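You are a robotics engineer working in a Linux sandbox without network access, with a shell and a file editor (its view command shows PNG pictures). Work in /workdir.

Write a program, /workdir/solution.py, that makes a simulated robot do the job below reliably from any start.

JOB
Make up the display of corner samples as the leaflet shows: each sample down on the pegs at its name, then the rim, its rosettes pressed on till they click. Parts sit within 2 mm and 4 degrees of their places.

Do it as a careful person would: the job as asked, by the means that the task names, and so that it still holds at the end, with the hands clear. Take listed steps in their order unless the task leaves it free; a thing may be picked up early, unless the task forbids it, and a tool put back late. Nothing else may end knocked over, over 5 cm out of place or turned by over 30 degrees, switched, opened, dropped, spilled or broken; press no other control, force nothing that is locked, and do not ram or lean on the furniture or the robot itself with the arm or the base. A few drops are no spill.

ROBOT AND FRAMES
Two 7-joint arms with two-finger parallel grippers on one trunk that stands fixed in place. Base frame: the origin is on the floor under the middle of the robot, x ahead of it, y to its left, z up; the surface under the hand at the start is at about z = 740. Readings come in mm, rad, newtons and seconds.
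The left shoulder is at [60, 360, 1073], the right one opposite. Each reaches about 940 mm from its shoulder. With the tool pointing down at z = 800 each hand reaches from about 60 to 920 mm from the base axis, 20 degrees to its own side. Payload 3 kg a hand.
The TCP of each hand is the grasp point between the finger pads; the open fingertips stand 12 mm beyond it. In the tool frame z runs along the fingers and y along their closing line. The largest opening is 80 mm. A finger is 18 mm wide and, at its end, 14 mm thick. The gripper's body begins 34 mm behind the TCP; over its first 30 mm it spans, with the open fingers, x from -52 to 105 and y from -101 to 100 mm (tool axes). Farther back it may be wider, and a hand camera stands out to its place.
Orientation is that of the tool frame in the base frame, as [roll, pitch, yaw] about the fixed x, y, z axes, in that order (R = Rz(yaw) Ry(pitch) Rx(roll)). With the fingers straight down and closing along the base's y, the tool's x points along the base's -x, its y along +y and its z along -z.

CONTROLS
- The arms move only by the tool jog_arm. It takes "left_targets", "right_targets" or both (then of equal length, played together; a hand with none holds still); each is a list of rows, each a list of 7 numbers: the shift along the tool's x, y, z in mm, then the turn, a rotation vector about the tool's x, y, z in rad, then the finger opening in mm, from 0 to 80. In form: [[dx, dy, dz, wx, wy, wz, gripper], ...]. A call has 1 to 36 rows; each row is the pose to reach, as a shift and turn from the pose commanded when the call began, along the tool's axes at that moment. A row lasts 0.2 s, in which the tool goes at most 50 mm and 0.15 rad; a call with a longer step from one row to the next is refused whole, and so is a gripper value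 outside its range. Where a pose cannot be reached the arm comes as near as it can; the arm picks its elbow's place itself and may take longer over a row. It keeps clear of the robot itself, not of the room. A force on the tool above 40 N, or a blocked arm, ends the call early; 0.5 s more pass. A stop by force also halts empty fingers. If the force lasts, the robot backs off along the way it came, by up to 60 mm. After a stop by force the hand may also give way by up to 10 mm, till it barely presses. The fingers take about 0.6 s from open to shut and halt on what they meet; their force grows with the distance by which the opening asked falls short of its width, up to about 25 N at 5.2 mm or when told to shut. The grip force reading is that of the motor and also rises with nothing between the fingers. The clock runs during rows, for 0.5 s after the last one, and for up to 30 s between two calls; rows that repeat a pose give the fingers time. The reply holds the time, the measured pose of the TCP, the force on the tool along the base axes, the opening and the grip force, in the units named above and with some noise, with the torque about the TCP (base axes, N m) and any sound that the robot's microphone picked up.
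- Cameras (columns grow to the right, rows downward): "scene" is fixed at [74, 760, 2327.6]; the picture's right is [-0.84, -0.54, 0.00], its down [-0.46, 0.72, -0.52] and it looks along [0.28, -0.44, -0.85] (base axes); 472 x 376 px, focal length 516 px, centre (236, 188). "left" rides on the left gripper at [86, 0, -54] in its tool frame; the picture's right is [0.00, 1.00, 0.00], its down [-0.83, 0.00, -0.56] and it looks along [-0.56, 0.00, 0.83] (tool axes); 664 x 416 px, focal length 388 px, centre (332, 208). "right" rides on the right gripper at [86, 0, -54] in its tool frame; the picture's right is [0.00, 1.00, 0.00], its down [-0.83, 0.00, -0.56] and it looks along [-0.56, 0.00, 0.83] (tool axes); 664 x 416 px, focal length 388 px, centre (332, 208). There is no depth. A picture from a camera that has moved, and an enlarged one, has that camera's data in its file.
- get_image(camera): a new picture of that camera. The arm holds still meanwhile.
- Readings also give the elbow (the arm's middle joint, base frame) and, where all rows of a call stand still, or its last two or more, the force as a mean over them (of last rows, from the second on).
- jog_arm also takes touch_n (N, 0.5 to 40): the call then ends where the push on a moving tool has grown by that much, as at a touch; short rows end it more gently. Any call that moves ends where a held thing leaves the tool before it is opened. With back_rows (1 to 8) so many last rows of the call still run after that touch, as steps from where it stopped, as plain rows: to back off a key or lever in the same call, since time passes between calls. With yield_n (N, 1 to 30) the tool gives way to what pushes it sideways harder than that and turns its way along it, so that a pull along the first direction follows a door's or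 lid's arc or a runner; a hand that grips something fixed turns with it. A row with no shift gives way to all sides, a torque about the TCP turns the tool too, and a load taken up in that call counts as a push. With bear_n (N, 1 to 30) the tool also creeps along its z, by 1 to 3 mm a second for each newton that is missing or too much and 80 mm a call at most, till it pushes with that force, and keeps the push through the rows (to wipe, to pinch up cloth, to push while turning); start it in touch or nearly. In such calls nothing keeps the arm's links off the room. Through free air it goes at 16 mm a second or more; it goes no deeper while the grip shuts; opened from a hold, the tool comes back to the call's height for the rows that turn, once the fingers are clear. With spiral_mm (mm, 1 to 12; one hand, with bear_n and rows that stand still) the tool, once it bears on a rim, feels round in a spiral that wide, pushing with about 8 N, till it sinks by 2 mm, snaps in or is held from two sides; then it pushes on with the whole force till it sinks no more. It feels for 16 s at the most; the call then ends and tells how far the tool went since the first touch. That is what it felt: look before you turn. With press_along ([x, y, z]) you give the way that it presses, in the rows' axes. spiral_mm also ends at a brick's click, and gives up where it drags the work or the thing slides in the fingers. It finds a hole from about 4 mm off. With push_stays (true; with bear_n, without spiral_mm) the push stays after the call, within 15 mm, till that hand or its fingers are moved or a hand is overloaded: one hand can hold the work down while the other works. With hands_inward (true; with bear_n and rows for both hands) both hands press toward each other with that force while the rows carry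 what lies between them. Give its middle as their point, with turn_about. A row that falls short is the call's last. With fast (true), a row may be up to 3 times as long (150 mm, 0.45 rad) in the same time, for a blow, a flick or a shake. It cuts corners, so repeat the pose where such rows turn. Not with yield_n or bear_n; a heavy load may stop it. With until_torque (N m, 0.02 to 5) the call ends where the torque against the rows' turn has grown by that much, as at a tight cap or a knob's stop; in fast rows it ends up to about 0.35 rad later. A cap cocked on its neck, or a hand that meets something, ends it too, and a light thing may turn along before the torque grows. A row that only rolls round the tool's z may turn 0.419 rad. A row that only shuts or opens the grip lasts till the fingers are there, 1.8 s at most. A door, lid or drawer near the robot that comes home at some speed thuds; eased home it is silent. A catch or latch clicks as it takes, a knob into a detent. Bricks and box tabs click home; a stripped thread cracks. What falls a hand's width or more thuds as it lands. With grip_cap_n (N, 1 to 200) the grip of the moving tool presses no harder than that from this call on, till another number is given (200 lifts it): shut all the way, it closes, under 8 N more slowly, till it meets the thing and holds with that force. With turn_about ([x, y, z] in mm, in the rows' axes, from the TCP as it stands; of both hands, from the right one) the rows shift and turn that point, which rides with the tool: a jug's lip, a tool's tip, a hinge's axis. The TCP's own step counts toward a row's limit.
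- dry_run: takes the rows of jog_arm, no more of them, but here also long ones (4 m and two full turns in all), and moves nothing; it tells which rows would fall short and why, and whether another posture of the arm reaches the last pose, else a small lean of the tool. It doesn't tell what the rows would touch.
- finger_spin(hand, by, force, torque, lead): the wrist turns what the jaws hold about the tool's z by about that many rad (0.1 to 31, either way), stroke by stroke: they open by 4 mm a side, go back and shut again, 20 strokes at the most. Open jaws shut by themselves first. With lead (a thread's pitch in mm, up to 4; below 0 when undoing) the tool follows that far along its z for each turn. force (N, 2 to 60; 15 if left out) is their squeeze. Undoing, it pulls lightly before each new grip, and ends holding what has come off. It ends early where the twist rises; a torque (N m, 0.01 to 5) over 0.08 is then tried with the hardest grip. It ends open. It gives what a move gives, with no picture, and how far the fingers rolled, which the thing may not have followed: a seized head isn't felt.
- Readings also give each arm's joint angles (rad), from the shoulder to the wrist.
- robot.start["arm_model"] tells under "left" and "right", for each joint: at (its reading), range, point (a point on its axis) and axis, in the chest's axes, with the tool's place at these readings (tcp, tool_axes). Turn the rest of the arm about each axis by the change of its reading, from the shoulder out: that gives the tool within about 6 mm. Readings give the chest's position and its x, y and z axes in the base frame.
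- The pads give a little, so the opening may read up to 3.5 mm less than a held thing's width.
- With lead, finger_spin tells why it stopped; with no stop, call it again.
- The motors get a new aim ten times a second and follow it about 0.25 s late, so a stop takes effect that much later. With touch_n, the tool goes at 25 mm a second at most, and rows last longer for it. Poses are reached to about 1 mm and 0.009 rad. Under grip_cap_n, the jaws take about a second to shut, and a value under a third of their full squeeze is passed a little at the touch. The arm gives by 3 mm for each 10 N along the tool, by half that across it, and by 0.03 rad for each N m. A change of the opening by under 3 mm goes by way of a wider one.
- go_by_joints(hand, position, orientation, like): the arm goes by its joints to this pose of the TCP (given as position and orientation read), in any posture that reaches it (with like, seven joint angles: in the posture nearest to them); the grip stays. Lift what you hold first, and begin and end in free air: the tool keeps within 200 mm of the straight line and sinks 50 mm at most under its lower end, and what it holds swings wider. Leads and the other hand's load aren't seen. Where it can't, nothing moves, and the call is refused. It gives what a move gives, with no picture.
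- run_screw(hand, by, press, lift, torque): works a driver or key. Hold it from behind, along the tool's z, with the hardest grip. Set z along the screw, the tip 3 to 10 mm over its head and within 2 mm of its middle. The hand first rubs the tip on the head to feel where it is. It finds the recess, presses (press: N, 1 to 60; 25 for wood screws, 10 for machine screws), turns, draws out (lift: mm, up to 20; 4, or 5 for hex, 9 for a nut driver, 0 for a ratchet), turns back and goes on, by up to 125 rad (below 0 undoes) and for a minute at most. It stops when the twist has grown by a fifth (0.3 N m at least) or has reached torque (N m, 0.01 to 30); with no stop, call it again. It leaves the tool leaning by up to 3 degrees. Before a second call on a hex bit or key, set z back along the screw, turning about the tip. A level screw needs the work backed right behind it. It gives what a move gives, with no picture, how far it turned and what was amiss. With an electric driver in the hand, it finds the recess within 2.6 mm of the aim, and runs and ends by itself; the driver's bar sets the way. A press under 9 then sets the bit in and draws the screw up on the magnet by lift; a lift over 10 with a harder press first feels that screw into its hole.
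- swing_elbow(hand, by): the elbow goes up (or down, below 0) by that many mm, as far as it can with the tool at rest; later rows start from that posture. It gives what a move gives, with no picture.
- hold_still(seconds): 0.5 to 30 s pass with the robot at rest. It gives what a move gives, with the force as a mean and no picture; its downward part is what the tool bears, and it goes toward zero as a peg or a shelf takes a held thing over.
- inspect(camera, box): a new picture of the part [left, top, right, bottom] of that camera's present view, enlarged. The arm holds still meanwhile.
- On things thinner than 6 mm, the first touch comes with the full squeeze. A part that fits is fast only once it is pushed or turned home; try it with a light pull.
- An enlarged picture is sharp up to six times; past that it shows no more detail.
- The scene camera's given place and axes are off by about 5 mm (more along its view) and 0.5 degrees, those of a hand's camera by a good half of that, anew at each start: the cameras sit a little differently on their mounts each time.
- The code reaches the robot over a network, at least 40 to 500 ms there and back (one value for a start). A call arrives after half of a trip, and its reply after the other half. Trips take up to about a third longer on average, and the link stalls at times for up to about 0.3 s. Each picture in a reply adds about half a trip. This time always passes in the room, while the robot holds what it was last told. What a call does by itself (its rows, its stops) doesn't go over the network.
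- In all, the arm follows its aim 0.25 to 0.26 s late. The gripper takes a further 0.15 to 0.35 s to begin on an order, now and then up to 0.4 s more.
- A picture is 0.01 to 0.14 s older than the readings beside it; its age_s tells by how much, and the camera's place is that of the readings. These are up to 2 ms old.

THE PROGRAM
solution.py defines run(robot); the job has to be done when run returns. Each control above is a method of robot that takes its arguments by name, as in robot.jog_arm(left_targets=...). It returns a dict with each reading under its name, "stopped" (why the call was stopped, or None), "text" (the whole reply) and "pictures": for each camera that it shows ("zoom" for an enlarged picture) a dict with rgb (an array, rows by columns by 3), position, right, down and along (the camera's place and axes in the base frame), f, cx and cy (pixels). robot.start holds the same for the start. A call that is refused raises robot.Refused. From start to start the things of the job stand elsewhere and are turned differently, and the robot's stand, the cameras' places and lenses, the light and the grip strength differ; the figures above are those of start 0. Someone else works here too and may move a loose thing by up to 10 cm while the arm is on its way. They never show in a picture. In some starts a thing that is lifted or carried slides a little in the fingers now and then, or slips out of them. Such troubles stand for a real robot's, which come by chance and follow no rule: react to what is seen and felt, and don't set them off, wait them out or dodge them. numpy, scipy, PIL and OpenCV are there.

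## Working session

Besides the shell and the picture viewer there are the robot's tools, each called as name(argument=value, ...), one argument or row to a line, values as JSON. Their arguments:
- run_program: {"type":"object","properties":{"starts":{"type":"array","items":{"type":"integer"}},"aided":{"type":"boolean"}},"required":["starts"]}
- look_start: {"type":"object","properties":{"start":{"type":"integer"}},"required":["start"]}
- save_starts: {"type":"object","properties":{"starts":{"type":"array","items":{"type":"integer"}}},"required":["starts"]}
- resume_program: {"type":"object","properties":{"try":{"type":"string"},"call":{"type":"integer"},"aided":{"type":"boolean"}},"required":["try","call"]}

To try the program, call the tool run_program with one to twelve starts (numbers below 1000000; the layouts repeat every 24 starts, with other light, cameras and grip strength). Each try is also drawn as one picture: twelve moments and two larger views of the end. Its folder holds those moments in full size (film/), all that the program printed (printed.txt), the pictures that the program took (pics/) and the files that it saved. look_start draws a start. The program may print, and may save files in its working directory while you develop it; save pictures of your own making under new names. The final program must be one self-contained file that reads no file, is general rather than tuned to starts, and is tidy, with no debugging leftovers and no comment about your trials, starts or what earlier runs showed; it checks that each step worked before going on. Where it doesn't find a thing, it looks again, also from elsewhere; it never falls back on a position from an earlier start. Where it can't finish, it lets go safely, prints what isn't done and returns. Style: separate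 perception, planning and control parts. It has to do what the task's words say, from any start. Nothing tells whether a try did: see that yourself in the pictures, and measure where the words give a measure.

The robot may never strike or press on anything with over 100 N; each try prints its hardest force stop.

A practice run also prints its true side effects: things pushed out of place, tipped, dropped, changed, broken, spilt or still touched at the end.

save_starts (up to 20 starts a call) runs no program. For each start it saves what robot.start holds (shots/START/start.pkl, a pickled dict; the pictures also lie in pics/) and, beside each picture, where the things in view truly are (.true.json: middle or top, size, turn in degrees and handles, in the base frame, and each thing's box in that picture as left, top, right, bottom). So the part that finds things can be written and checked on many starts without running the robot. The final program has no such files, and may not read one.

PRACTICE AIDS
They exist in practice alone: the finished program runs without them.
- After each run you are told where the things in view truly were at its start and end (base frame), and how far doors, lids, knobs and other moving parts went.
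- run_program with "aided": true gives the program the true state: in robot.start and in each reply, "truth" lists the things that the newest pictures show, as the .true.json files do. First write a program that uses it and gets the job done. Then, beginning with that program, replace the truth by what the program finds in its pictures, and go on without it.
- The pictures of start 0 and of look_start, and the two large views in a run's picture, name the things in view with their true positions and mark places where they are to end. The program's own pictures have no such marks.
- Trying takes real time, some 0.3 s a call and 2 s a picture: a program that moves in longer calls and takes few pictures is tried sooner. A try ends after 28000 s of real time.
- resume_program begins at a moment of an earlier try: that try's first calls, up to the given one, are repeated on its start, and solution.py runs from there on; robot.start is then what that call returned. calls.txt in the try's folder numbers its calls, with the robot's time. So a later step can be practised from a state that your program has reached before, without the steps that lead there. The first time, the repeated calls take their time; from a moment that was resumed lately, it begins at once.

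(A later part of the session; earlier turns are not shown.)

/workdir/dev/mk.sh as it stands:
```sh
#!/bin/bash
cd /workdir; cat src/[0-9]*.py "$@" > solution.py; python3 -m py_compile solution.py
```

```bash
cd /workdir; dev/mk.sh dev/dbg.py /tmp/rest117.py; cat src/60_job.py
```

```text
# ======================================================================================
# Control: the job
# ======================================================================================

TABLE_Z = 740.0
HOME = {side: tool_pose((400, 380 * sign, 1060), 0) for side, sign in SIDE_SIGN.items()}
HOVER = 42.0              # how far above a grip the hand stops for a last look
HANDOVER_SPOT, STAND_OFF = (480.0, 0.0, 935.0), 150.0       # in free air between the arms
CARRY_HEIGHT = {"sample": 71.0, "short": 58.0, "long": 58.0, "rosette": 57.0}       # over the table
# Where each camera looks, in the board's frame with y toward its own side:
# (x, y, distance, yaw, pitch), angles in degrees.
CALIBRATION_LOOKS = ((0, 110, 430, 0, 15), (-15, 45, 210, 45, 0), (-15, 45, 250, -90, 22), (-50, 45, 190, -150, 0))
SURVEY_LOOKS = ((-255, 150, 400, 0, 20), (-15, 380, 400, 0, 20), (195, 330, 330, 0, 0))
SEARCH_SPOTS = ((-260, 110), (-260, 400), (-60, 420), (90, 420), (230, 350), (60, 110), (-90, 110))
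REVIEW_SPOTS = ((-75, -95), (75, -95), (75, 95), (-75, 95))

# How far above its seat a part first meets its pegs or posts, and from where on it may be let go.
PIN_HEIGHT = {"sample": PEG_HEIGHT, "short": POST_HEIGHT, "long": POST_HEIGHT, "rosette": POST_HEIGHT - RAIL_HEIGHT}
ON_ITS_PINS = {"sample": 3.0, "short": 19.5, "long": 13.0, "rosette": 3.0}
HANGING = 3.5             # a part caught on a pin or a lap stands higher than this


def report(trouble):
    print(f"{type(trouble).__name__}: {trouble}.")


class Job:
    def __init__(self, robot):
        self.link = Link(robot)
        self.arms = {side: Arm(self.link, side) for side in SIDES}
        self.active = None        # the arm that is not at rest
        self.scene = self.planner = None

    # ---- moving about

    def rest(self, arm):
        if self.planner:
            self.travel(arm, HOME[arm.side])
        else:
            arm.swing(HOME[arm.side])
        self.active = None

    def use(self, side):
        """Gives that arm, with the other one out of its way."""
        if self.active not in (None, side):
            self.rest(self.arms[self.active])
        self.active = side
        return self.arms[side]

    def way_to(self, point):
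        return np.linalg.norm(point - self.arms[self.active or "right"].pose[:3, 3])

    def check_load(self, arm):
        if arm.load and arm.gap < GRIPS[kind_of(arm.load.part.name)].width - 5:
            part, where = arm.load.part, arm.pose @ arm.load.where
            part.pose = arm.load = None
            raise Setback(f"{title(part)} slipped out of the fingers", apply(where, part.shape.middle))

    def check_move(self, arm, reply):
        """Makes sure that nothing was met or lost on a move."""
        self.check_load(arm)
        if reply["stopped"]:
            raise Setback(f"the {arm.side} arm was stopped: {reply['stopped']}")

    def lift(self, arm, height):
        self.check_move(arm, arm.move(raised(arm.pose, height), step=10, rest=2))

    def travel(self, arm, goal, opening=None):
        """Goes to the goal by a free route. A goal that gives trouble is shunned from then on."""
        way = self.planner.route(arm.side, arm.pose, goal, max(arm.gap, opening or 0), arm.load)
        try:
            if way is None:
                raise Setback(f"the {arm.side} arm finds no free way")
            for end, straight in ((way[0], True), *((tool, False) for tool in way[1:]), (goal, True)):
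                shift, turn = arm.miss(end)
                if shift > 2 or turn > 0.02:
                    self.check_move(arm, arm.move(end, step=14, rest=3) if straight else arm.swing(end))
            shift, turn = arm.miss(goal)
            if shift > 15 or turn > 0.15:
                raise Setback(f"the {arm.side} arm falls short of its goal")
        except Setback as trouble:
            arm.reach.missed += [goal] * (trouble.point is None)
            raise
        if opening is not None and opening != arm.opening:
            arm.set_fingers(opening)

    def settle(self, arm, target, points, tolerance):
        """Brings the tool to a pose close by, so that these points on it are within the tolerance."""
        miss = arm.align(target, points, tolerance)
        self.check_load(arm)
        if miss > 3:
            raise Setback(f"the {arm.side} arm can't take up its pose")

    # ---- looking

    def look_at(self, aims, distance, side=None):
        """Views of the aims, each a point and a yaw: by the given arm if it can, else by the other."""
        views = []
        for point, yaw in aims:
            arms = sorted(self.arms.values(), key=lambda arm: (arm.side != side, abs(arm.reach.shoulder[1] - point[1])))
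            for arm in arms:
                tool = self.planner.lookout(arm.side, arm.camera.mount, point, distance, yaw)
                if tool is not None:
                    self.travel(self.use(arm.side), tool)
                    views.append(arm.look())
                    break
        return views

    def study(self, part, side=None, yaw=0.0):
        """Two close views of a part from two sides; of a rail, one of each end."""
        points = [part.middle] * 2
        if part.name in RAIL_LENGTH:
            points = sorted(apply(part.pose, press_points(part.name)), key=self.way_to)
        return self.look_at(zip(points, (yaw + 50 * DEG, yaw - 50 * DEG)), 200, side)

    def glance(self, arm, board, x, y, distance, yaw, pitch):
        """A view from high up, or from as near there as the arm gets, for use before the scene is known."""
        sign = SIDE_SIGN[arm.side]
        tool = look_pose(arm.camera.mount, apply(board, (x, sign * y, 0)), distance,
                         yaw_of(board) + sign * yaw * DEG, pitch * DEG)
        with suppress(Setback):
            arm.swing(arm.reach.drawn_in(tool))
        self.link.call("hold_still", seconds=0.5)
        return arm.look()

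    def locate_board(self):
        arm = self.use("right")
        for x, y in ((660, 110), (660, 300), (520, 50), (760, 0)):
            view = self.glance(arm, pose(TABLE_Z * UP), x, y, 430, 0, 15)
            fit = find_board([view], TABLE_Z + BOARD_THICKNESS)
            if fit.quality > 0.45 and fit.seen > 1000:
                return fit.pose
        raise Stop("the display board is not to be seen")

    def survey(self):
        """Calibrates the cameras on the board, and finds everything on the table."""
        self.rest(self.arms["left"])
        board, close, wide = self.locate_board(), [], []
        for side in reversed(SIDES):
            arm, pairs = self.use(side), []
            for look in CALIBRATION_LOOKS:
                close.append(self.glance(arm, board, *look))
                self.link.call("hold_still", seconds=0.5)
                pairs.append((arm.pose, close[-1].stated))
            stated = camera_from(pairs)
            arm.camera.mount, arm.camera.shift = stated.mount, stated.shift
            wide += [close[-len(pairs)]] + [self.glance(arm, board, *look) for look in SURVEY_LOOKS]
        self.rest(arm)
        for view in close:
            view.update()
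        self.scene = Scene(calibrate(close, board))
        for view in wide:
            view.update()
        self.scene.find_surroundings(wide)
        self.scene.update(wide, FAINT)
        self.planner = Planner(self.scene, {side: arm.reach for side, arm in self.arms.items()})

    def find_missing(self, near=None):
        """Looks round the point and then, while a part is missing, over the table from several sides."""
        scene = self.scene
        if near is not None:
            point = np.r_[near[:2], scene.table]
            scene.update(self.look_at([(point, -40 * DEG), (point, 40 * DEG)], 310))
        for yaw, most_misfit in ((-50, CLEAR), (50, CLEAR), (0, FAINT)):
            for side in sorted(SIDES, key=lambda side: -self.missing_toward(side)):
                if scene.missing():
                    sign = SIDE_SIGN[side]
                    points = apply(scene.board, [(x, sign * y, 0) for x, y in SEARCH_SPOTS])
                    scene.update(self.look_at([(point, sign * yaw * DEG) for point in points], 300, side), most_misfit)

    def missing_toward(self, side):
        """How many fewer parts are known on that side of the board than on the other."""
        return -sum(np.sign(part.middle[1] - self.scene.board[1, 3]) for part in self.scene.known()) * SIDE_SIGN[side]

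    # ---- taking a part up

    def measure(self, part, views, slack):
        point = part.middle
        if not self.scene.refit(part, views, slack):
            raise Setback(f"{title(part)} is not where it was", point)
        self.scene.read_floor(views)

    def approach(self, wanted):
        """Brings a hand over the next part to be moved, measuring it on the way. Gives the move."""
        studied, doubtful, views = None, None, []
        for _ in range(8):
            move = self.planner.next_move(wanted)
            part = move.part if move else wanted
            plain = move and part is not doubtful and part.name in SLOTS and tilt_of(part.pose) < 0.02
            if part is not studied and not plain:
                views = self.study(part, move.pick.side, tool_yaw(move.pick.tool)) if move else self.study(part)
                self.measure(part, views, 7.0)
                studied, part.overturned = part, self.scene.is_overturned(part, views)
                continue
            if move is None:
                raise Setback(f"there is no way to take {title(part)}", part.middle)
            arm, pick, before = self.use(move.pick.side), move.pick, part.pose
            self.travel(arm, raised(pick.tool, HOVER), pick.opening)
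            view = arm.look()
            if not self.scene.check(part, part.pose, [view]):
                if part is not studied:
                    doubtful = part
                    continue
                self.measure(part, [view], 10.0)
                if not self.scene.check(part, part.pose, views):
                    views = []
            views = [view, *views] if part is studied else [view]
            self.measure(part, views, 3.0)
            if pick.follow(part, before):
                return move
            studied, doubtful = part if views[1:] else None, part
        raise Setback(f"the place of {title(part)} stays unclear", part.middle)

    def take(self, arm, move):
        part, pick = move.part, move.pick
        self.settle(arm, raised(pick.tool, 24), [(0, 0, 0)], 0.6 if pick.cost > 4 else 1.2)
        arm.lower(arm.above(pick.tool), touch=5)
        if arm.above(pick.tool) > 3 or arm.miss(pick.tool)[0] > 5:
            self.planner.failed.append(pick.tool)
            raise Setback(f"the hand met something beside {title(part)}", part.middle)
        arm.set_fingers(0)
        if not arm.grips(part):
            self.planner.failed.append(pick.tool)
            arm.set_fingers(pick.opening)
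            raise Setback(f"the fingers missed {title(part)}", part.middle)
        where = centred_between_pads(inverse(arm.pose) @ pick.stance, pick.hold)
        arm.load = Load(part, pick.hold, where, where)
        self.planner.forget_grips(part)
        self.lift(arm, self.scene.table + CARRY_HEIGHT[kind_of(part.name)] - part.pose[2, 3])
        if part.name != "rosette":      # it may have drooped, and would then sweep others along
            self.fit_in_hand(arm, arm.look())
        if move.place is not None and arm.load.has_slipped():
            raise Setback(f"{title(part)} has slid in the fingers")

    def fit_in_hand(self, arm, view):
        """Measures how the part sits between the pads. Tells whether it was seen well."""
        load = arm.load
        if load.part.name == "rosette":
            column, row = view.project(apply(view.tool @ load.where, load.part.shape.middle))
            left, top = np.clip((column - 110, row - 69), 0, view.size - (220, 138)).astype(int).tolist()
            view = arm.look([left, top, left + 220, top + 138])
        fit = held_fit(load.part.name, load.hold.spot @ pose(10 * UP), load.where, load.gripped, view)
        if fit.quality > LEAST_QUALITY:
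            load.where = inverse(view.tool) @ fit.pose
        return fit.quality > LEAST_QUALITY

    # ---- turning a rail over

    def face(self, arm, point):
        """Brings the hand to the point with its fingers level, pointing toward the other arm."""
        sign = SIDE_SIGN[arm.side]
        self.travel(arm, tool_pose(np.add(point, (0, sign * STAND_OFF, 0)), 0))
        self.check_move(arm, arm.roll_to(-sign * np.pi / 2))
        self.check_move(arm, arm.slide(tool_pose(point, 0, (-sign * np.pi / 2, 0, 0)), touch_n=8))

    def withdraw(self, arm):
        """Takes a hand that faces the other one back to its own side, and sets it upright."""
        if abs(tool_lean(arm.pose)[0]) > 30 * DEG:
            arm.slide(pose((0, SIDE_SIGN[arm.side] * STAND_OFF, 0)) @ arm.pose)
            arm.roll_to(0)

    def turn_over(self, giver):
        """Hands the rail to the other arm, which so has it right side up, and sets it aside."""
        taker = next(arm for arm in self.arms.values() if arm is not giver)
        part, hold = giver.load.part, handover_holds(giver.load.part.name)[1]
        try:
            self.face(giver, HANDOVER_SPOT)
            rail = giver.pose @ giver.load.where @ pose(RAIL_HEIGHT * UP, (np.pi, 0, 0))
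            taker.set_fingers(60)
            self.face(taker, (rail @ hold.tool)[:3, 3])
            taker.set_fingers(0)
            if not taker.grips(part):
                raise Setback(f"the {taker.side} hand missed {title(part)}")
            where = centred_between_pads(inverse(taker.pose) @ rail, hold)
            giver.load, taker.load, part.overturned = None, Load(part, hold, where, where), False
        finally:
            free, laden = (giver, taker) if taker.load else (taker, giver)
            free.set_fingers(60)
            self.withdraw(free)
            self.rest(free)
            self.withdraw(self.use(laden.side))
        self.put_away(taker)

    # ---- putting it down

    def let_go(self, arm, where):
        """Opens the fingers as far as there is room, and lifts them clear of the part."""
        part, gap = arm.load.part, round(arm.gap)
        room = Room(self.scene, [part])
        opening = next((gap + play for play in (14, 9) if room.hand_fits(raised(arm.pose, 2), gap + play, 1)), gap + 5)
        part.pose, arm.load = where, None
        arm.ease()
        arm.set_fingers(opening)
        self.lift(arm, self.scene.board[2, 3] + HOVER - min(where[2, 3], self.scene.board[2, 3]))

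    def put_down_pose(self, arm, target):
        tool = self.planner.put_down(arm.side, arm.load, target)
        if tool is None:
            raise Setback(f"{title(arm.load.part)} can't be set aside there")
        return tool

    def set_aside(self, arm, target):
        part = arm.load.part
        self.travel(arm, raised(self.put_down_pose(arm, target), CARRY_HEIGHT[kind_of(part.name)]))
        self.fit_in_hand(arm, arm.look())
        tool = self.put_down_pose(arm, target)
        self.check_move(arm, arm.move(raised(tool, 24), step=12, rest=2))
        arm.lower(arm.above(tool) + 1, touch=4)
        self.check_load(arm)
        where = arm.pose @ arm.load.where
        if arm.above(tool) > 9:
            self.scene.mark_taken(part.shape, where)
            raise Setback(f"something lies where {title(part)} was to be set aside")
        self.let_go(arm, flat_pose(*where[:2, 3], self.scene.table, yaw_of(where)))

    def put_away(self, arm):
        """Sets aside whatever the hand still holds."""
        self.check_load(arm)
        if arm.load:
            arm.load.part.pose = arm.pose @ arm.load.where
            target = self.planner.refuge(arm.side, arm.load)
            if target is None:
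                raise Setback(f"there is no room to put {title(arm.load.part)} down")
            self.set_aside(arm, target)

    def lower(self, arm, move):
        """Lowers the held part onto its pegs or posts. Gives how far above its seat it stops."""
        part, kind = move.part, kind_of(move.part.name)
        self.travel(arm, raised(move.target @ inverse(arm.load.where), CARRY_HEIGHT[kind] - BOARD_THICKNESS))
        view = arm.look()
        if not self.fit_in_hand(arm, view) or arm.load.has_slipped():
            raise Setback(f"{title(part)} sits askew in the fingers")
        held = world_hulls(part.shape, view.tool @ arm.load.where)
        move.target = self.scene.follow_board([view], apply(move.target, part.shape.middle), held) @ move.target
        tool = move.target @ inverse(arm.load.where)
        early = move.target[2, 3] - self.scene.seat(part.name, move.place)[2, 3]
        home = raised(tool, -early)
        self.settle(arm, raised(home, PIN_HEIGHT[kind] + 4), apply(arm.load.where, holes_of(part.name)), 0.55)
        arm.lower(arm.above(tool) + (early < 2), touch=5)
        if early < 2 and ON_ITS_PINS[kind] < arm.above(home) < PIN_HEIGHT[kind] + 2.5:
            arm.feel_in(5)
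        self.check_load(arm)
        return arm.above(home)

    def snap_on(self, arm, height):
        """Presses the held rosette, which is that far above its seat, home. Tells whether it has clicked."""
        arm.move(raised(arm.pose, -height - 7), step=1, touch_n=24)
        self.check_load(arm)
        return "snap" in self.link.heard

    def seat(self, arm, move):
        part = move.part
        for _ in range(4):
            self.link.heard = ""
            height = self.lower(arm, move)
            if self.snap_on(arm, height) if part.name == "rosette" else height < ON_ITS_PINS[kind_of(part.name)]:
                self.let_go(arm, self.scene.seat(part.name, move.place))
                if part.name in RAIL_LENGTH or not self.sits(part, move.place, [arm.look()]):
                    self.secure(part, move.place)
                return
            self.lift(arm, 24)
        raise Setback(f"{title(part)} does not go onto its place")

    def press(self, point, force):
        """Presses the point down with the shut fingertips, rubbing where it hangs. Gives how high it stays."""
        found = self.planner.press_pose(point, self.active)
        if found is None:
            return np.nan
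        arm, tool = self.use(found[0]), found[1]
        self.travel(arm, raised(tool, HOVER), opening=0)
        self.settle(arm, raised(tool, 24), [(0, 0, TIP_BEYOND)], 1.0)
        arm.lower(arm.above(tool) + Arm.GIVE * force, touch=force)
        for _ in range(2):
            if arm.above(tool) > HANGING:
                arm.feel_in(force - 2)
        height = arm.above(tool)
        self.lift(arm, HOVER - height)
        return height

    def sits(self, part, place, views, tolerance=1.8):
        """Whether the views show the part down in that place. If so, it is noted as seated."""
        seat = self.scene.seat(part.name, place)
        fit = views and self.scene.check(part, seat, views)
        corners = np.vstack([box_corners(b) for b in part.shape.boxes])
        if not fit or fit.quality < LEAST_QUALITY or np.linalg.norm(
                apply(fit.pose, corners) - apply(seat, corners), axis=1).max() > tolerance:
            return False
        part.pose, part.place = seat, place
        return True

    def secure(self, part, place):
        """Makes sure that the part is down in its place, and presses it down if it may hang on the way.

        A part that is felt to be down, and is seen near its place, can only be on its pins.
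        """
        for pressing in (part.name in RAIL_LENGTH, True, True):
            part.pose = self.scene.seat(part.name, place)
            points = sorted(apply(part.pose, press_points(part.name)), key=self.way_to) if pressing else []
            heights = np.array([self.press(point, 25 if part.name == "rosette" else 10) for point in points])
            views = self.study(part, self.active, tool_yaw(self.arms[self.active].pose))
            self.scene.follow_board(views, part.middle, world_hulls(part.shape, part.pose))
            felt_down = pressing and all(heights < HANGING)
            if not any(heights > HANGING) and self.sits(part, place, views, 4.0 if felt_down else 1.8):
                return
            middle = part.middle
            self.measure(part, views, 7.0)
            if np.linalg.norm((part.middle - middle)[:2]) > 6:
                break
        raise Setback(f"{title(part)} does not sit in its place")

    # ---- the whole job

    def recover(self, setback):
        """Empties the hands, and brings the picture of the scene up to date."""
        if self.active:
            arm = self.arms[self.active]
            if arm.pose[2, 3] < self.scene.table + 70:
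                self.lift(arm, self.scene.table + 75 - arm.pose[2, 3])
            self.put_away(arm)
            if arm.opening < 20:
                arm.set_fingers(40)
        if setback.point is not None:
            self.find_missing(setback.point)

    def install(self, name):
        """Seats a part of that name, first setting aside what is in the way."""
        loose = [part for part in self.scene.parts if part.name == name and part.place is None]
        setback, setbacks = None, 0
        for _ in range(24):
            try:
                if setback:
                    self.recover(setback)
                    setback = None
                if all(part.pose is None for part in loose):
                    self.find_missing()
                part = min(loose, key=self.planner.difficulty) if loose[1:] else loose[0]
                if part.pose is None:
                    raise Stop(f"{title(part)} is not to be found")
                move = self.approach(part)
                arm = self.arms[move.pick.side]
                self.take(arm, move)
                if move.target is None:
                    self.turn_over(arm)
                elif move.place is None:
                    self.set_aside(arm, move.target)
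                else:
                    self.seat(arm, move)
                    return
            except Setback as trouble:
                report(trouble)
                trouble.point = trouble.point if trouble.point is not None or not setback else setback.point
                setback, setbacks = trouble, setbacks + 1
                if setbacks > 9:
                    break
        raise Stop(f"{title(loose[0])} could not be seated")

    def review(self):
        """Looks the board over. A part that is no longer down in its place counts as loose again."""
        scene = self.scene
        points = apply(scene.board, [(x, y, 0) for x, y in REVIEW_SPOTS])
        views = self.look_at([(point, 0.0) for point in points], 270)
        scene.follow_board(views, scene.board[:3, 3])
        for part in scene.parts:
            place, part.place = part.place, None
            if place is not None and not self.sits(part, place, best_views(part.shape, part.pose, views)):
                try:
                    self.secure(part, place)
                except Setback as trouble:
                    report(trouble)
                    self.recover(trouble)

    def make_up(self, parts):
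        """Seats these parts in their order, till a look over the board shows all of them down."""
        for _ in range(4):
            for part in parts:
                while part.place is None:
                    self.install(part.name)
            try:
                self.review()
                if all(part.place is not None for part in parts):
                    return
            except Setback as trouble:
                report(trouble)
        raise Stop("the parts can't be made sure of in their places")

    def work(self):
        self.survey()
        self.make_up([part for part in self.scene.parts if part.name in SLOTS])
        self.make_up(self.scene.parts)

    def finish(self):
        """Lets go safely and takes the hands away."""
        if self.planner is None or self.active is None:
            return
        arm = self.arms[self.active]
        for _ in range(3):
            try:
                self.recover(Setback("the end"))
                return self.rest(arm)
            except Setback as trouble:
                report(trouble)
        if arm.load:
            arm.move(raised(arm.pose, self.scene.table - arm.pose[2, 3]), step=4, touch_n=4)
            arm.set_fingers(arm.gap + 14)
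        arm.move(raised(arm.pose, 100), step=10, touch_n=15)

    def undone(self):
        """In words, what is left to do."""
        if self.scene is None:
            return "all of it"
        loose = [title(part) for part in self.scene.parts if part.place is None]
        return ", ".join(loose) or "the last look over the board"


def run(robot):
    job = Job(robot)
    try:
        job.work()
        outcome = "The display is made up."
    except Exception as trouble:      # whatever ends the job, the hands must let go safely
        report(trouble)
        outcome = f"Not done: {job.undone()}."
    with suppress(Setback):
        job.finish()
    print(outcome)
```

```bash
cd /workdir; cat src/50_arm.py; cat dev/dbg.py; head -c 1500 /tmp/rest117.py
```

```text
# ======================================================================================
# Control: one arm
# ======================================================================================

class Setback(Exception):
    """A step went wrong. The job can go on after a new look, near the point if one is given."""

    def __init__(self, what, point=None):
        super().__init__(what)
        self.point = point


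class Stop(Exception):
    """The job can't go on."""


class Link:
    """The robot, its newest readings, and the sounds that it has picked up."""

    def __init__(self, robot):
        self.robot, self.readings, self.heard = robot, dict(robot.start), ""

    def call(self, control, **arguments):
        try:
            reply = getattr(self.robot, control)(**arguments)
        except self.robot.Refused as refusal:
            raise Setback(f"{control} was refused: {refusal}") from refusal
        self.readings.update(reply)
        self.heard += reply.get("heard") or ""
        return reply


class Arm:
    MAX_ROWS, MAX_TURN = 19, 0.13
    GIVE = 0.3        # mm for each newton along the tool

    def __init__(self, link, side):
        self.link, self.side = link, side
        self.reach = Reach(side, link.readings)
        self.opening = float(np.clip(self.gap, 0, 80))
        self.load = None
        self.camera = camera_from([(self.pose, stated_camera(link.readings["pictures"][side]))])

    def reading(self, name):
        return np.array(self.link.readings[f"{self.side}_{name}"], float)

    @property
    def pose(self):
        return pose(self.reading("position"),
                    Rotation.from_euler("xyz", self.reading("orientation")).as_rotvec())

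    @property
    def gap(self):
        return float(self.reading("finger_gap"))

    def grips(self, part):
        """Whether the fingers stand as far apart as that part is wide."""
        return -5 < self.gap - GRIPS[kind_of(part.name)].width < 7

    def above(self, target):
        return self.pose[2, 3] - target[2, 3]

    def miss(self, target):
        """How far the tool is from the target, in mm and rad."""
        error = inverse(self.pose) @ target
        return np.linalg.norm(error[:3, 3]), np.linalg.norm(turn_of(error))

    def jog(self, poses, **options):
        steps = [inverse(self.pose) @ where for where in poses]
        rows = [[*map(float, np.r_[step[:3, 3], turn_of(step)]), self.opening] for step in steps]
        return self.link.call("jog_arm", **{f"{self.side}_targets": rows}, **options)

    def path_to(self, target, step, turn_step):
        return self.reach.path(self.pose, target, step, turn_step, -self.reading("joint angles")[6])

    def move(self, target, step, rest=1, **options):
        """Goes straight to the target and rests there for some rows. Gives the last reply."""
        for _ in range(6):
            path = self.path_to(target, step, self.MAX_TURN)
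            last = len(path) <= self.MAX_ROWS
            reply = self.jog(path + [target] * rest if last else path[:self.MAX_ROWS], **options)
            if last or reply["stopped"]:
                break
        return reply

    def hop(self, target):
        return self.link.call("go_by_joints", hand=self.side, position=target[:3, 3].tolist(),
                              orientation=Rotation.from_matrix(target[:3, :3]).as_euler("xyz").tolist(),
                              like=self.reach.joints_for(target).tolist())

    def swing(self, target):
        """Goes to the target by the joints, elbow on top; in short hops if not in one. Gives the last reply."""
        try:
            return self.hop(target)
        except Setback:
            for tool in self.path_to(target, 55, 0.3):
                if (reply := self.hop(tool))["stopped"]:
                    break
            return reply

    def lower(self, depth, touch):
        """Goes straight down, slowly at the end, till the push reaches touch."""
        depths = np.r_[np.arange(5, depth - 6, 5), np.arange(depth, max(depth - 8, 0), -2)[::-1], depth]
        return self.jog([raised(self.pose, -d) for d in depths], touch_n=touch)

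    def slide(self, target, **options):
        """Goes straight to a pose that is turned just as the tool is, slowly at the end."""
        way = (self.pose - target)[:3, 3]
        return self.jog([pose(share ** 2 * way) @ target for share in np.r_[np.linspace(0.9, 0, 10), 0]], **options)

    def roll_to(self, angle):
        """Rolls the tool about the base's x, till it leans by that angle."""
        start = self.pose
        turns = np.r_[np.linspace(0, 1, 16)[1:], 1] * (angle - tool_lean(start)[0])
        return self.jog([pose(start[:3, 3], (turn, 0, 0)) @ pose(-start[:3, 3]) @ start for turn in turns])

    def feel_in(self, force):
        """Bears down and rubs in a spiral, till what is under the tool sinks."""
        self.jog([self.pose] * 4, bear_n=force, spiral_mm=4, press_along=(-self.pose[2, :3]).tolist())

    def ease(self):
        """Takes back most of the push with which the tool bears down."""
        push = self.reading("contact_force")[2]
        if push > 5:
            self.jog([raised(self.pose, self.GIVE * (push - 3))])

    def align(self, target, points, tolerance):
        """Corrects the tool's pose till these points on it stand over their places. Gives what is left."""
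        for attempt in range(6):
            miss = np.linalg.norm((apply(self.pose, points) - apply(target, points)) * [1, 1, 0.3], axis=1).max()
            if miss < tolerance * (1 + 0.15 * attempt) or attempt == 5:
                return miss
            if self.move(target, step=10, rest=2)["stopped"]:
                return np.inf

    def set_fingers(self, opening):
        """Opens or shuts the fingers and waits till they have come to rest."""
        self.opening = float(opening)
        for _ in range(4):
            self.link.call("jog_arm", **{f"{self.side}_targets": [[0.0] * 6 + [self.opening]] * 2})
            if abs(self.gap - opening) < 1.5 or self.reading("gripper_force") > 10:
                break

    def look(self, zoom=None):
        """A view from the hand's camera; zoom is a box of its picture to enlarge."""
        if zoom is None:
            picture = self.link.call("get_image", camera=self.side)["pictures"][self.side]
        else:
            picture = self.link.call("inspect", camera=self.side, box=zoom)["pictures"]["zoom"]
        return View(picture, self.camera, self.gap)




# ---- development logging (not part of the solution)
import pickle,time,traceback
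np.set_printoptions(precision=1,suppress=True,linewidth=200)
TC=[0]; _G=open('moves.txt','w'); _F=open('trace.txt','w'); LOG=[]; _N=[0]; JOB=[]
def tr(*a): print(f'[{_N[0]}]',*a,file=_F,flush=True)
_call=Link.call
def call(self,control,**k):
    t0=time.time()
    try: r=_call(self,control,**k)
    except Exception as e: _N[0]+=1; tr('   !! refused',control,e,k if control!='jog_arm' else ''); raise
    _N[0]+=1; TC[0]+=time.time()-t0
    if 'time_s' in r and 'left_position' in r: print(_N[0],r['time_s'],control,r.get('stopped'),*[(s,r[s+'_position'],r[s+'_joint angles'],r[s+'_contact_force'],r[s+'_finger_gap']) for s in SIDES if s+'_targets' in k or k.get('hand')==s],r.get('heard',''),file=_G,flush=True)
    x={a:b for a,b in r.items() if not a.startswith(('left_','right_','chest','time','truth','pictures','text','stopped','stops so','left joints','right joints','hardest'))}
    if (r.get('stopped') and 'as much as was asked' not in r['stopped']) or (x and control=='jog_arm' and not all('stopped' in a for a in x)): tr('   !!',r.get('time_s'),r.get('stopped'),x)
    return r
Link.call=call
_look=Arm.look
def look(self,zoom=None):
    v=_look(self,zoom); v.n=len(LOG)
    LOG.append((f'{_N[0]}',self.side,dict(jpg=cv2.imencode('.png',v.rgb.astype(np.uint8))[1],position=v.stated[:3,3],right=v.stated[:3,0],down=v.stated[:3,1],along=v.stated[:3,2],f=v.f,cx=v.centre[0],cy=v.centre[1]),dict(gap=v.gap,cam=self.camera.__dict__))); return v
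Arm.look=look
def ps(m): return 'None' if m is None else f'{m[:3,3]} y{yaw_of(m)/DEG:.1f} t{tilt_of(m)/DEG:.1f}'
def delta(a,b,shape):
    return f'{apply(b,shape.middle)-apply(a,shape.middle)} r{turn_of(inverse(a)@b)/DEG}'
def wrap(cls,name,after,before=None):
    f=getattr(cls,name)
    def g(self,*a,**k):
        b=before(self,*a,**k) if before else None
        r=f(self,*a,**k); after(self,r,b,*a,**k); return r
    setattr(cls,name,g)
def state(job): return dict(board=job.scene.board,parts=[(p.name,p.pose,p.place) for p in job.scene.parts],cams={s:a.camera.__dict__ for s,a in job.arms.items()},floor=cv2.imencode('.png',np.uint16(np.minimum(job.scene.floor,2000)))[1],leaflet=getattr(job.scene,'leaflet',None),low=flat_pose(*job.scene.grid.low+(560,800),job.scene.table+BOARD_THICKNESS,0),fixed=cv2.imencode('.png',np.uint16(job.scene.fixed*10))[1],colour=job.scene.table_colour)
STATES={}
def snap(job): STATES[_N[0]]=state(job)
wrap(Job,'survey',lambda s,r,b:(tr('board',ps(s.scene.board),'leaf',ps(inverse(s.scene.board)@s.scene.leaflet),'missing',[p.name for p in s.scene.missing()],[(p.name,p.middle,round(tilt_of(p.pose)/DEG)) for p in s.scene.known() if p.name=='rosette' or tilt_of(p.pose)>.01]),snap(s)),lambda s:JOB.append(s))
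wrap(Job,'find_missing',lambda s,r,b,*a:(b or a) and tr('find_missing',a,b,'->',[(p.name,ps(p.pose)) for p in s.scene.parts if p.name in b or p.pose is None],'pic',len(LOG)),lambda s,*a:[p.name for p in s.scene.missing()])
wrap(Scene,'refit',lambda s,r,b,p,v,sl:tr('  refit',p.name,r,delta(b,p.pose,p.shape) if r else '',f'q{Q[0]:.2f}','pics',[w.n for w in v]),lambda s,p,v,sl:p.pose)
Q=[0]; _rf=resting_fit
def resting_fit(*a):
    f=_rf(*a); Q[0]=f.quality; return f
wrap(Job,'take',lambda s,r,b,arm,m:tr('  took gap',arm.gap,'twist',round(arm.reach.twist(arm.pose)/DEG),'q7',round(-arm.reading('joint angles')[6]/DEG),'elbow',arm.reading('elbow').round()),lambda s,arm,m:tr('MOVE',m.part.name,arm.side,ps(m.part.pose),'spot',m.pick.hold.spot[:2,3],'lean',round(np.linalg.norm(tool_lean(m.pick.tool))/DEG),'open',m.pick.opening,'off',(inverse(m.pick.stance)@m.pick.tool-m.pick.hold.tool)[1:3,3],f'c{m.pick.cost:.1f} spare{arm.reach.spare(m.pick.tool):.0f}','->',m.place,ps(m.target),'t',s.link.readings['time_s']))
_fs=fit_shape; FQ=[]
def fit_shape(*a,**k):
    f=_fs(*a,**k); FQ.append(round(float(f.quality),2)); del FQ[:-2]; return f
wrap(Job,'fit_in_hand',lambda s,r,b,arm,v:tr('  inhand',r,'d',apply(inverse(b@arm.load.hold.spot)@arm.load.where@arm.load.hold.spot,(0,0,10))-(0,0,10),'r',(turn_of(inverse(b@arm.load.hold.spot)@arm.load.where@arm.load.hold.spot)/DEG).round(2).tolist(),FQ,'pic',len(LOG)-1),lambda s,arm,v:arm.load.where)
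wrap(Job,'lower',lambda s,r,b,arm,m:tr('  lowered',round(r,1),'F',arm.reading('contact_force'),'xy',(arm.pose@arm.load.where-m.target)[:2,3],'al',AL[-1]))
wrap(Job,'snap_on',lambda s,r,b,arm,h:tr('  snap',r,(arm.pose-b)[:3,3]+h*UP,'F',arm.reading('contact_force')),lambda s,arm,h:arm.pose)
_chk=Scene.check; CH=[None]
def check(self,part,where,views):
    f=_chk(self,part,where,views); CH[0]=(f and (delta(where,f.pose,part.shape),round(float(f.quality),2)),FQ[-1],[v.n for v in views]); return f
Scene.check=check
wrap(Job,'sits',lambda s,r,b,p,*a:tr('  sits',p.name,r,CH[0]))
wrap(Scene,'follow_board',lambda s,r,b,v,p,*a:tr('  board',(apply(r,p)-p)[:2],round(yaw_of(r)*1000,1),FQ[-1]))
wrap(Job,'review',lambda s,r,b:snap(s),lambda s:tr('REVIEW'))
wrap(Arm,'align',lambda s,r,b,*a:AL.append((_N[0]-b,round(float(r),2))),lambda s,*a:_N[0]); AL=[]
wrap(Job,'press',lambda s,r,b,p,f:tr('  press',p,round(r,1)))
wrap(Arm,'feel_in',lambda s,r,b,f:tr('  feel_in',(s.pose-b)[:3,3],s.link.readings['stopped'][30:90] if s.link.readings['stopped'] else None),lambda s,f:s.pose)
wrap(Job,'install',lambda s,r,b,p:snap(s))
wrap(Job,'recover',lambda *a:0,lambda s,t:(tr('RECOVER',t),snap(s)))
_run=run
def run(robot):
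    t0=time.time()
    try: _run(robot)
    except Exception: traceback.print_exc(file=_F); raise
    finally:
        tr('END real',round(time.time()-t0),'in calls',round(TC[0]),'cpu',round(time.process_time())); pickle.dump(LOG,open('log.pkl','wb')); pickle.dump(STATES,open('states.pkl','wb'))
_report=report
def report(trouble):
    if not isinstance(trouble,(Setback,Stop)): traceback.print_exc(file=_F)
    _report(trouble)
wrap(Scene,'is_overturned',lambda s,r,b,p,v:p.name in RAIL_LENGTH and tr('  overturned',r,FQ))
wrap(Job,'face',lambda s,r,b,a,p:tr('  face',a.side,a.pose[:3,3]-p,a.reading('joint angles'),a.reading('elbow'),a.reading('contact_force')))

import base64,zlib
_S,_R=pickle.loads(zlib.decompress(base64.b64decode("eJzsundc02fXPw6iREEDskVQQfZ2QpCykb0RBEWMiAhVRogolTqKERBQCEGxBGUPFypaBxYElRqsVEGrtg4ooUprHejdgkX9nXN9koi9bZ/effW/3/d+vZ6nZFznOuN93ud9PnHL2KJv/yNF/vcpzyh33IpEJmslL1ctYd3apDSLqOhEVozF2nVr2HFMFouZxsudGMWKiU5MSGGz1kWzeYW83HHkm7xcWsJK6iuFPG8pDs9FegUvkxfEM/KW9h7rPXY7b/W43HEr2WlJMXhozCobXnYW9blMrrQdz8/Pz+st/I/8P28pNm9FtsuWF8KfH755+9ShKH7jIZ9zAQ5Sov9Nfsytf0jb7ih6v0X8PfHnjdqrme6eVuelPvi/Zw4Txmh4bMrLdPzw5+++xwM3csclMVnsFF4kJGdsbOKalbzVY1fTMMLVE96PbzJ4XGj/KiKr5seW1/953H/88x8lHnnemfbya5UsR9H7LTzR98SfJ7C2evrsXP4nHv1vHntLZUJVVqxhRn/8j3zdqNB0d+1f+BpTc+f7uJZF/56vMqyYf5bVI25hl+h/4WnPN8s9Uy+6/otZXb86jh3zj3zt2fjicIPyn/uaf03Tn7VM4fy/52ssKyYm4R/5qnR81+6Av/D1V2PXQtejHv+er7LrmWsS1rH/kbNuj0w3P1f6c2eTg69IBZ4M+/ecHbtizbp/hgFLhaEnSa8z/tTVR+HnrxRy/0UWkE2JW5Maw/pHzjLdeLcm/4WzEevCeoa++hdpQDaRxUyI/WeZ5W20On985M+d7Vi7NIh3819kgrFJa9at/Ueuth/7ui74L1wder68pcCHfv5fdDUu4Z9ldejh6oKXv/+5qxNzPXYY7P8XeQBd/WdDy3TauE+K/sLVT7f5jrQe+hdZYFzK6kQWG3RLJm/1hr/yOGuD7ODIm6cONX5lB+008ls+k2/kHWlpsN9lxX1cPH27488/1OL7DqXe1PfCQmreFD1qbhZs3VhzsjDVsUVw3W/w0pHmnxwqgzcattjnnECJ9NThcf+I+6bkv+exH+Z2TWJC7F/m1u8rmStoeYzLoOlGuY9aNL65GvZNq1TLLd4RpWWC7Y5mwh+OwPsO3uM8yfc2mBs35M7+xr5xWeLnDqkbzmv46/F3t0o5TLo+/OWvAd80b79zmnjadcXG43/wdPXWv3Lyx/Qz7v4WT1q6nvFLDe1vtmQ1H4thflbgYGylIrvrC44j49Wy+Nt6Nx04dxOlXs980rLUvSokT7OhZfvQ5QepRzefL3r9C6e3oMLh7Re6aWnJB1rcr8ttOvj0qYOhZeXyxb5/P500VmJKDPv/EAN6z7aRDBg/miL3haVsi2uQ7dmu/+TaTy3TOaX+WY7j+Ggavu/wRPS9tUOHXX/6ZKX9x9bG88eZJ54/1HPjcc9/cpu/PZU
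```

resume_program(
  try="045_start117",
  call=462,
)

```text
start 117: the program ran to its end; ended at 1703 s after 374 calls; force stops 1, the hardest at 40 N; side effects: none; picture: runs/050_start117/film.png
truly, at the start (base frame, mm): gold corner sample middle [617.0, 265.0, 761.0], turned 136.0 degrees; black corner sample middle [729.0, -296.0, 760.0], turned 135.0 degrees; red corner sample middle [753.0, 267.0, 761.0], turned 136.0 degrees; white corner sample middle [820.0, -296.0, 761.0], turned 135.0 degrees; green corner sample middle [592.0, -296.0, 760.0], turned 135.0 degrees; brown corner sample middle [708.0, 267.0, 761.0], turned 136.0 degrees; blue corner sample middle [683.0, -296.0, 761.0], turned 135.0 degrees; silver corner sample middle [571.0, 265.0, 761.0], turned 136.0 degrees; orange corner sample middle [638.0, -296.0, 760.0], turned 135.0 degrees; purple corner sample middle [799.0, 268.0, 761.0], turned 136.0 degrees; beige corner sample middle [774.0, -296.0, 760.0], turned 135.0 degrees; pink corner sample middle [662.0, 266.0, 761.0], turned 136.0 degrees; short rim rail middle [708.0, 362.0, 758.0], turned 1.0 degrees; long rim rail middle [730.0, -391.0, 758.0], turned 0.0 degrees; short rim rail middle [658.0, 438.0, 755.0], turned -7.0 degrees; long rim rail middle [695.0, -507.0, 753.0], turned 161.0 degrees
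truly, at the end (base frame, mm): gold corner sample middle [764.0, 74.0, 764.0], turned -135.0 degrees; black corner sample middle [764.0, 29.0, 763.0], turned -135.0 degrees; red corner sample middle [764.0, -17.0, 764.0], turned -135.0 degrees; white corner sample middle [764.0, -62.0, 764.0], turned -135.0 degrees; green corner sample middle [764.0, -107.0, 763.0], turned -135.0 degrees; brown corner sample middle [763.0, -153.0, 764.0], turned -135.0 degrees; blue corner sample middle [633.0, 74.0, 764.0], turned -135.0 degrees; silver corner sample middle [632.0, 29.0, 764.0], turned -135.0 degrees; orange corner sample middle [633.0, -16.0, 763.0], turned -135.0 degrees; purple corner sample middle [633.0, -62.0, 764.0], turned -135.0 degrees; beige corner sample middle [633.0, -108.0, 763.0], turned -135.0 degrees; pink corner sample middle [633.0, -153.0, 764.0], turned -135.0 degrees; short rim rail middle [698.0, 157.0, 761.0], turned 0.0 degrees; long rim rail middle [557.0, -14.0, 761.0], turned 90.0 degrees; short rim rail middle [698.0, -185.0, 761.0], turned 0.0 degrees; long rim rail middle [839.0, -14.0, 761.0], turned -90.0 degrees
The display is made up.
```

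```bash
cd /workdir; cat runs/050_start117/printed.txt; head -c 7000 runs/050_start117/trace.txt | cut -c1-220; cat /tmp/s1.txt /tmp/s2.txt | cut -c1-200
```

```text
The display is made up.
[463] REVIEW
[473]   board [-7.6 -0.4] 3.6 0.68
[473]   sits gold True (('[-0.3 -0.3 -0. ] r[-0.  -0.   0.2]', 0.77), 0.77, [2, 3, 0, 1])
[473]   sits black True (('[-0.2 -0.2  0. ] r[-0.  -0.   0.1]', 0.78), 0.78, [2, 1, 3, 0])
[473]   sits red True (('[-0.2 -0.1 -0. ] r[-0.   0.  -0.1]', 0.77), 0.77, [2, 1])
[473]   sits white True (('[-0.2  0.1 -0. ] r[0. 0. 0.]', 0.58), 0.58, [1, 2, 3])
[473]   sits green True (('[0.2 0.2 0. ] r[-0.  -0.   0.1]', 0.75), 0.75, [1, 2, 0, 3])
[473]   sits walnut True (('[-0.2  0.2 -0. ] r[-0.   0.   0.1]', 0.79), 0.79, [1, 0, 3, 2])
[473]   sits blue True (('[-0.1 -0.1 -0. ] r[-0.  -0.   0.1]', 0.76), 0.76, [3, 2, 0])
[473]   sits silver True (('[-0.8 -0.4 -0. ] r[-0.   0.  -0.1]', 0.53), 0.53, [3, 0, 2])
[473]   sits orange True (('[-0.5  0.6  0. ] r[-0.  -0.  -0.2]', 0.65), 0.65, [3, 0, 2, 1])
[473]   sits plum True (('[-0.5 -0.1 -0. ] r[-0.   0.   0.3]', 0.86), 0.86, [0, 3, 1, 2])
[473]   sits pine True (('[-0.4  0.   0. ] r[ 0.  -0.  -0.2]', 0.62), 0.62, [0, 3, 1])
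[473]   sits pink True (('[-0.2  0.2 -0. ] r[ 0.  -0.  -0.1]', 0.68), 0.68, [0, 1, 3])
[477]   refit short True [-0.5 -0.   0. ] r[-0. -0.  0.] q0.73 pics [4, 5]
[477]   overturned False [0.74, 0.6]
[480]   refit short True [-0.  0.  0.] r[-0. -0. -0.] q0.73 pics [6, 4, 5]
[480] MOVE short left [707.5 361.2 750.2] y0.9 t0.0 spot [0. 0.] lean 0 open 38 off [ 0. -0.] c0.0 spare100 -> 0 [697.  154.3 753.7] y0.1 t0.0 t 984.6
[485]   inhand True d [ 0.  -0.2 -0.8] r [-0.0, -1.04, 0.26] [0.83, 0.8] pic 7
[485]   took gap 21.3 twist -1 q7 -1 elbow [ 319.  360. 1270.]
[487]   inhand True d [0.  0.1 0.6] r [-0.0, 0.96, -0.17] [0.97, 0.97] pic 8
[487]   board [-0.  0.] -0.2 0.78
[493]   lowered 19.0 F [ 0.1 -0.2 -1. ] xy [ 0.1 -0.2] al (5, 1.01)
[500]   press [806.9 154.6 767.7] 1.1
[504]   press [586.9 154.1 767.7] 1.0
[508]   board [-0. -0.] 0.1 0.63
[508]   sits short True (('[-0.7 -0.3 -0. ] r[0.  0.  0.2]', 0.72), 0.72, [9, 10])
[522]   refit rosette True [ 0.1 -0.1 -0. ] r[ 0. -0.  0.] q0.78 pics [15]
[522]   refit rosette True [-0.1  0.  -0. ] r[0. 0. 0.] q0.71 pics [16, 15]
[522] find_missing () ['short'] -> [('short', '[522.3 321.8 747.7] y114.4 t7.4'), ('short', '[696.9 154.3 753.7] y0.1 t0.0')] pic 18
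[526]   refit short True [-0.5  0.9  0.8] r[-2.7  0.5  0.2] q0.65 pics [18, 19]
[526]   overturned True [0.65, 0.72]
[529]   refit short True [0.1 0.1 0.5] r[ 1.4 -0.2 -0.1] q0.65 pics [20, 18, 19]
[529] MOVE short left [522.1 322.8 749. ] y114.5 t8.7 spot [0. 0.] lean 5 open 39 off [ 0.6 -0. ] c0.3 spare52 -> None [497.  117.8 739.2] y-90.0 t0.0 t 1081.5
[534]   inhand True d [-0.  -0.2 -1.3] r [-0.0, 0.33, -0.13] [0.95, 0.95] pic 21
[534]   took gap 21.6 twist 68 q7 64 elbow [ 226.  352. 1356.]
[536]   inhand True d [-0.  -0.  -0.1] r [0.0, 0.24, -0.03] [0.97, 0.97] pic 22
[544]   refit short True [ 0.6 -0.3  0. ] r[-0. -0.  0.] q0.67 pics [23, 24]
[544]   overturned True [0.68, 0.9]
[547]   refit short True [ 0. -0.  0.] r[-0.  0.  0.] q0.71 pics [25, 23, 24]
[547] MOVE short left [497.3 117.5 739.2] y-90.0 t0.0 spot [0. 0.] lean 0 open 38 off [ 0. -0.] c0.0 spare72 -> None None t 1112.0
[552]   inhand True d [-0.  -0.2 -0.4] r [0.0, 0.13, -0.21] [0.97, 0.97] pic 26
[552]   took gap 21.7 twist 61 q7 60 elbow [ 223.  272. 1340.]
[555]   face left [-1.1 -0.9  0.5] [ 0.4  0.4 -0.1  2.4  1.9  1.4 -1.2] [ 235.1  284.4 1337.9] [-0.9 -0.1 -1. ]
[559]   face right [-0.2 -0.6  0.2] [ 0.1  0.5  0.2  2.2  1.8  1.4 -1.1] [ 274.1 -323.7 1316.8] [-0.6 -0.3 -0.7]
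[568]   inhand True d [-0.  -0.1 -1.4] r [-0.0, -0.03, -0.07] [0.97, 0.97] pic 27
[576]   refit short True [-0.5 -0.4  0. ] r[ 0.  -0.   0.1] q0.83 pics [28, 29]
[576]   overturned False [0.85, 0.69]
[579]   refit short True [ 0.1 -0.1 -0. ] r[ 0. -0.  0.] q0.79 pics [30, 28, 29]
[579] MOVE short right [ 483.  -166.6  739.2] y90.0 t0.0 spot [-65.5   0. ] lean 0 open 38 off [ 0. -0.] c0.9 spare60 -> 1 [ 697.8 -187.7  753.7] y0.1 t0.0 t 1192.6
[584]   inhand True d [-0.  -0.1 -0.7] r [-0.0, 0.66, 0.24] [0.93, 0.48] pic 31
[584]   took gap 21.3 twist 73 q7 72 elbow [ 211. -318. 1357.]
[586]   inhand True d [ 0.  -0.   0.4] r [0.0, -0.08, -0.06] [0.92, 0.53] pic 32
[586]   board [-0. -0.] -0.0 0.75
[592]   lowered 5.2 F [-0.8  0.5  0.1] xy [-0.6 -1.1] al (5, 1.19)
[599]    !! 1234.3 stopped in row 4 (right hand): the force on the tool passed its limit at 40 N (the readings are from after the stop); the commanded pose is now the measured one {'the right tool went since the first to
[599]   feel_in [-1.9  4.5 -3.1]  the force on the tool passed its limit at 40 N (the reading
[600]   press [ 587.8 -187.9  767.7] 1.8
[605]   press [ 807.8 -187.4  767.7] 0.9
[609]   board [0.1 1.9] -2.1 0.69
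[609]   sits short True (('[-0.6  0.5 -0. ] r[-0.  0.  0.]', 0.8), 0.8, [33, 34])
[613]   refit long True [ 1.   0.3 -0. ] r[0. 0. 0.] q0.59 pics [35, 36]
[613]   overturned False [0.63, 0.51]
[616]   refit long True [-0.3  0.1  0. ] r[-0. -0.  0.] q0.62 pics [37, 35, 36]
[616] MOVE long right [ 729.8 -391.   750.2] y0.1 t0.0 spot [20.5  0. ] lean 0 open 38 off [ 0. -0.] c0.1 spare100 -> 1 [556.8 -14.9 753.7] y90.0 t0.0 t 1269.5
[621]   inhand True d [-0.  -0.1 -0.2] r [-0.0, 0.1, -0.27] [0.91, 0.91] pic 38
[621]   took gap 21.2 twist 3 q7 3 elbow [ 339. -372. 1241.]
[623]   inhand True d [-0.  -0.1  0. ] r [0.0, 0.01, -0.06] [0.95, 0.95] pic 39
[623]   board [-0.  0.] -0.1 0.7
[629]   lowered -0.5 F [1.1 2.  1.3] xy [-0.5  0.6] al (5, 0.75)
[637]   press [556.8 125.2 767.7] 1.2
[641]   press [ 556.9 -154.8  767.7] 1.1
[645]   board [0.2 0.1] -0.0 0.72
[645]   sits long True (('[ 0.   0.8 -0. ] r[ 0.  -0.   0.1]', 0.65), 0.65, [40, 41])
[650]   refit long True [ 0.1  0.4 -0.7] r[-0.6  0.5 -0. ] q0.81 pics [42, 43]
[650]   overturned False [0.81, 0.65]
[656]   refit long True [0. 0. 0.] r[ 0.  0. -0.] q0.82 pics [44, 42, 43]
[656] MOVE long right [ 695.  -506.6  745. ] y160.7 t3.9 spot [-20.5   0. ] lean 2 open 38 off [ 0.2 -0. ] c0.1 spare95 -> None [ 498.1 -239.8  739.2] y90.0 t0.0 t 1345.5
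[662]   inhand True d [ 0.  -0.1  0.5] r [0.0, 0.42, 0.14] [0.96, 0.96] pic 45
[662]   took gap 21.5 twist -3 q7 -3 elbow [ 305. -419. 1281.]
[670]   inhand True d [ 0.  -0.  -0.2] r [-0.0, -0.02, 0.02] [0.98, 0.98] pic 46
[678]   refit long True [-0.2  0.1 -0. ] r[0. 0. 0.] q0.85 pics [47, 48]
[678]   overturned False [0.89, 0.65]
[682]   refit long True [-0. -0. -0.] r[-0. -0. -0.] q0.85 pics [49, 47, 48]
[682] MOVE long right [ 498.1 -240.2  739.2] y90.4 t0.0 spot [-115.9    0. ] lean 0 open 38 off [0. 0.] c2.7 spare59 -> 0 [840.4 -14.7 761.8] y90.0 t8.0 t 1389.2
[687]   inhand True d [ 0.  -0.  -0.8] r [0.0, 0.75, 0.11] [0.95, 0.38] pic 50
[687]   took gap 21.3 twist 89 q7 88 elbow [ 216. -363. 1359.]
[689]   inhand True d [-0.  0.  0.] r [0.01, -0.08, -0.03] [0.89, 0.79] pic 51
[689]   board [0.3 0.3] 0.1 0.77
[691]   lowered 8.9 F [ 1.2  0.9 -0.8] xy [-0.  -0.1] al (1, 0.3)
[698]   press [ 839.4 -154.4  767.7] 0.9
[704]   press 
040_start26 131 wall -601 False miss [] was [] old [] new []
040_start28 171 wall -602 False miss [] was [] old [] new []
040_start29 96 wall -601 False miss [] was [] old [] new []
040_start30 97 wall -602 False miss [] was [] old [] new []
Traceback (most recent call last):
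  File "/workdir/dev/t_surv2.py", line 3, in <module>
    t0=time.time(); sc=scene_of(r); st=states(r); old=st[min(st)]['parts']
                       ~~~~~~~~^^^
  File "/workdir/dev/scene_of.py", line 5, in scene_of
    V=views(r); st=states(r); b=st[min(st)]['board']; W=[V[i] for i in (1,5,6,7,8,12,13,14)]
                                   ~~~^^^^
ValueError: min() iterable argument is empty
041_start36 115 wall -602 False miss [] was [] old [] new []
041_start37 161 wall -600 False miss [] was [] old [] new []
041_start38 126 wall -602 False miss [] was [] old [] new []
041_start39 106 wall -602 False miss [] was [] old [] new []
041_start43 88 wall -601 False miss [] was [] old [] new []
041_start45 96 wall -600 False miss [] was [] old [] new []
041_start47 95 wall -601 False miss [] was [] old [] new []
041_start55 78 wall -602 False miss [] was [] old [] new []
048_start117 80 wall -602 False miss [] was [] old [] new []
```

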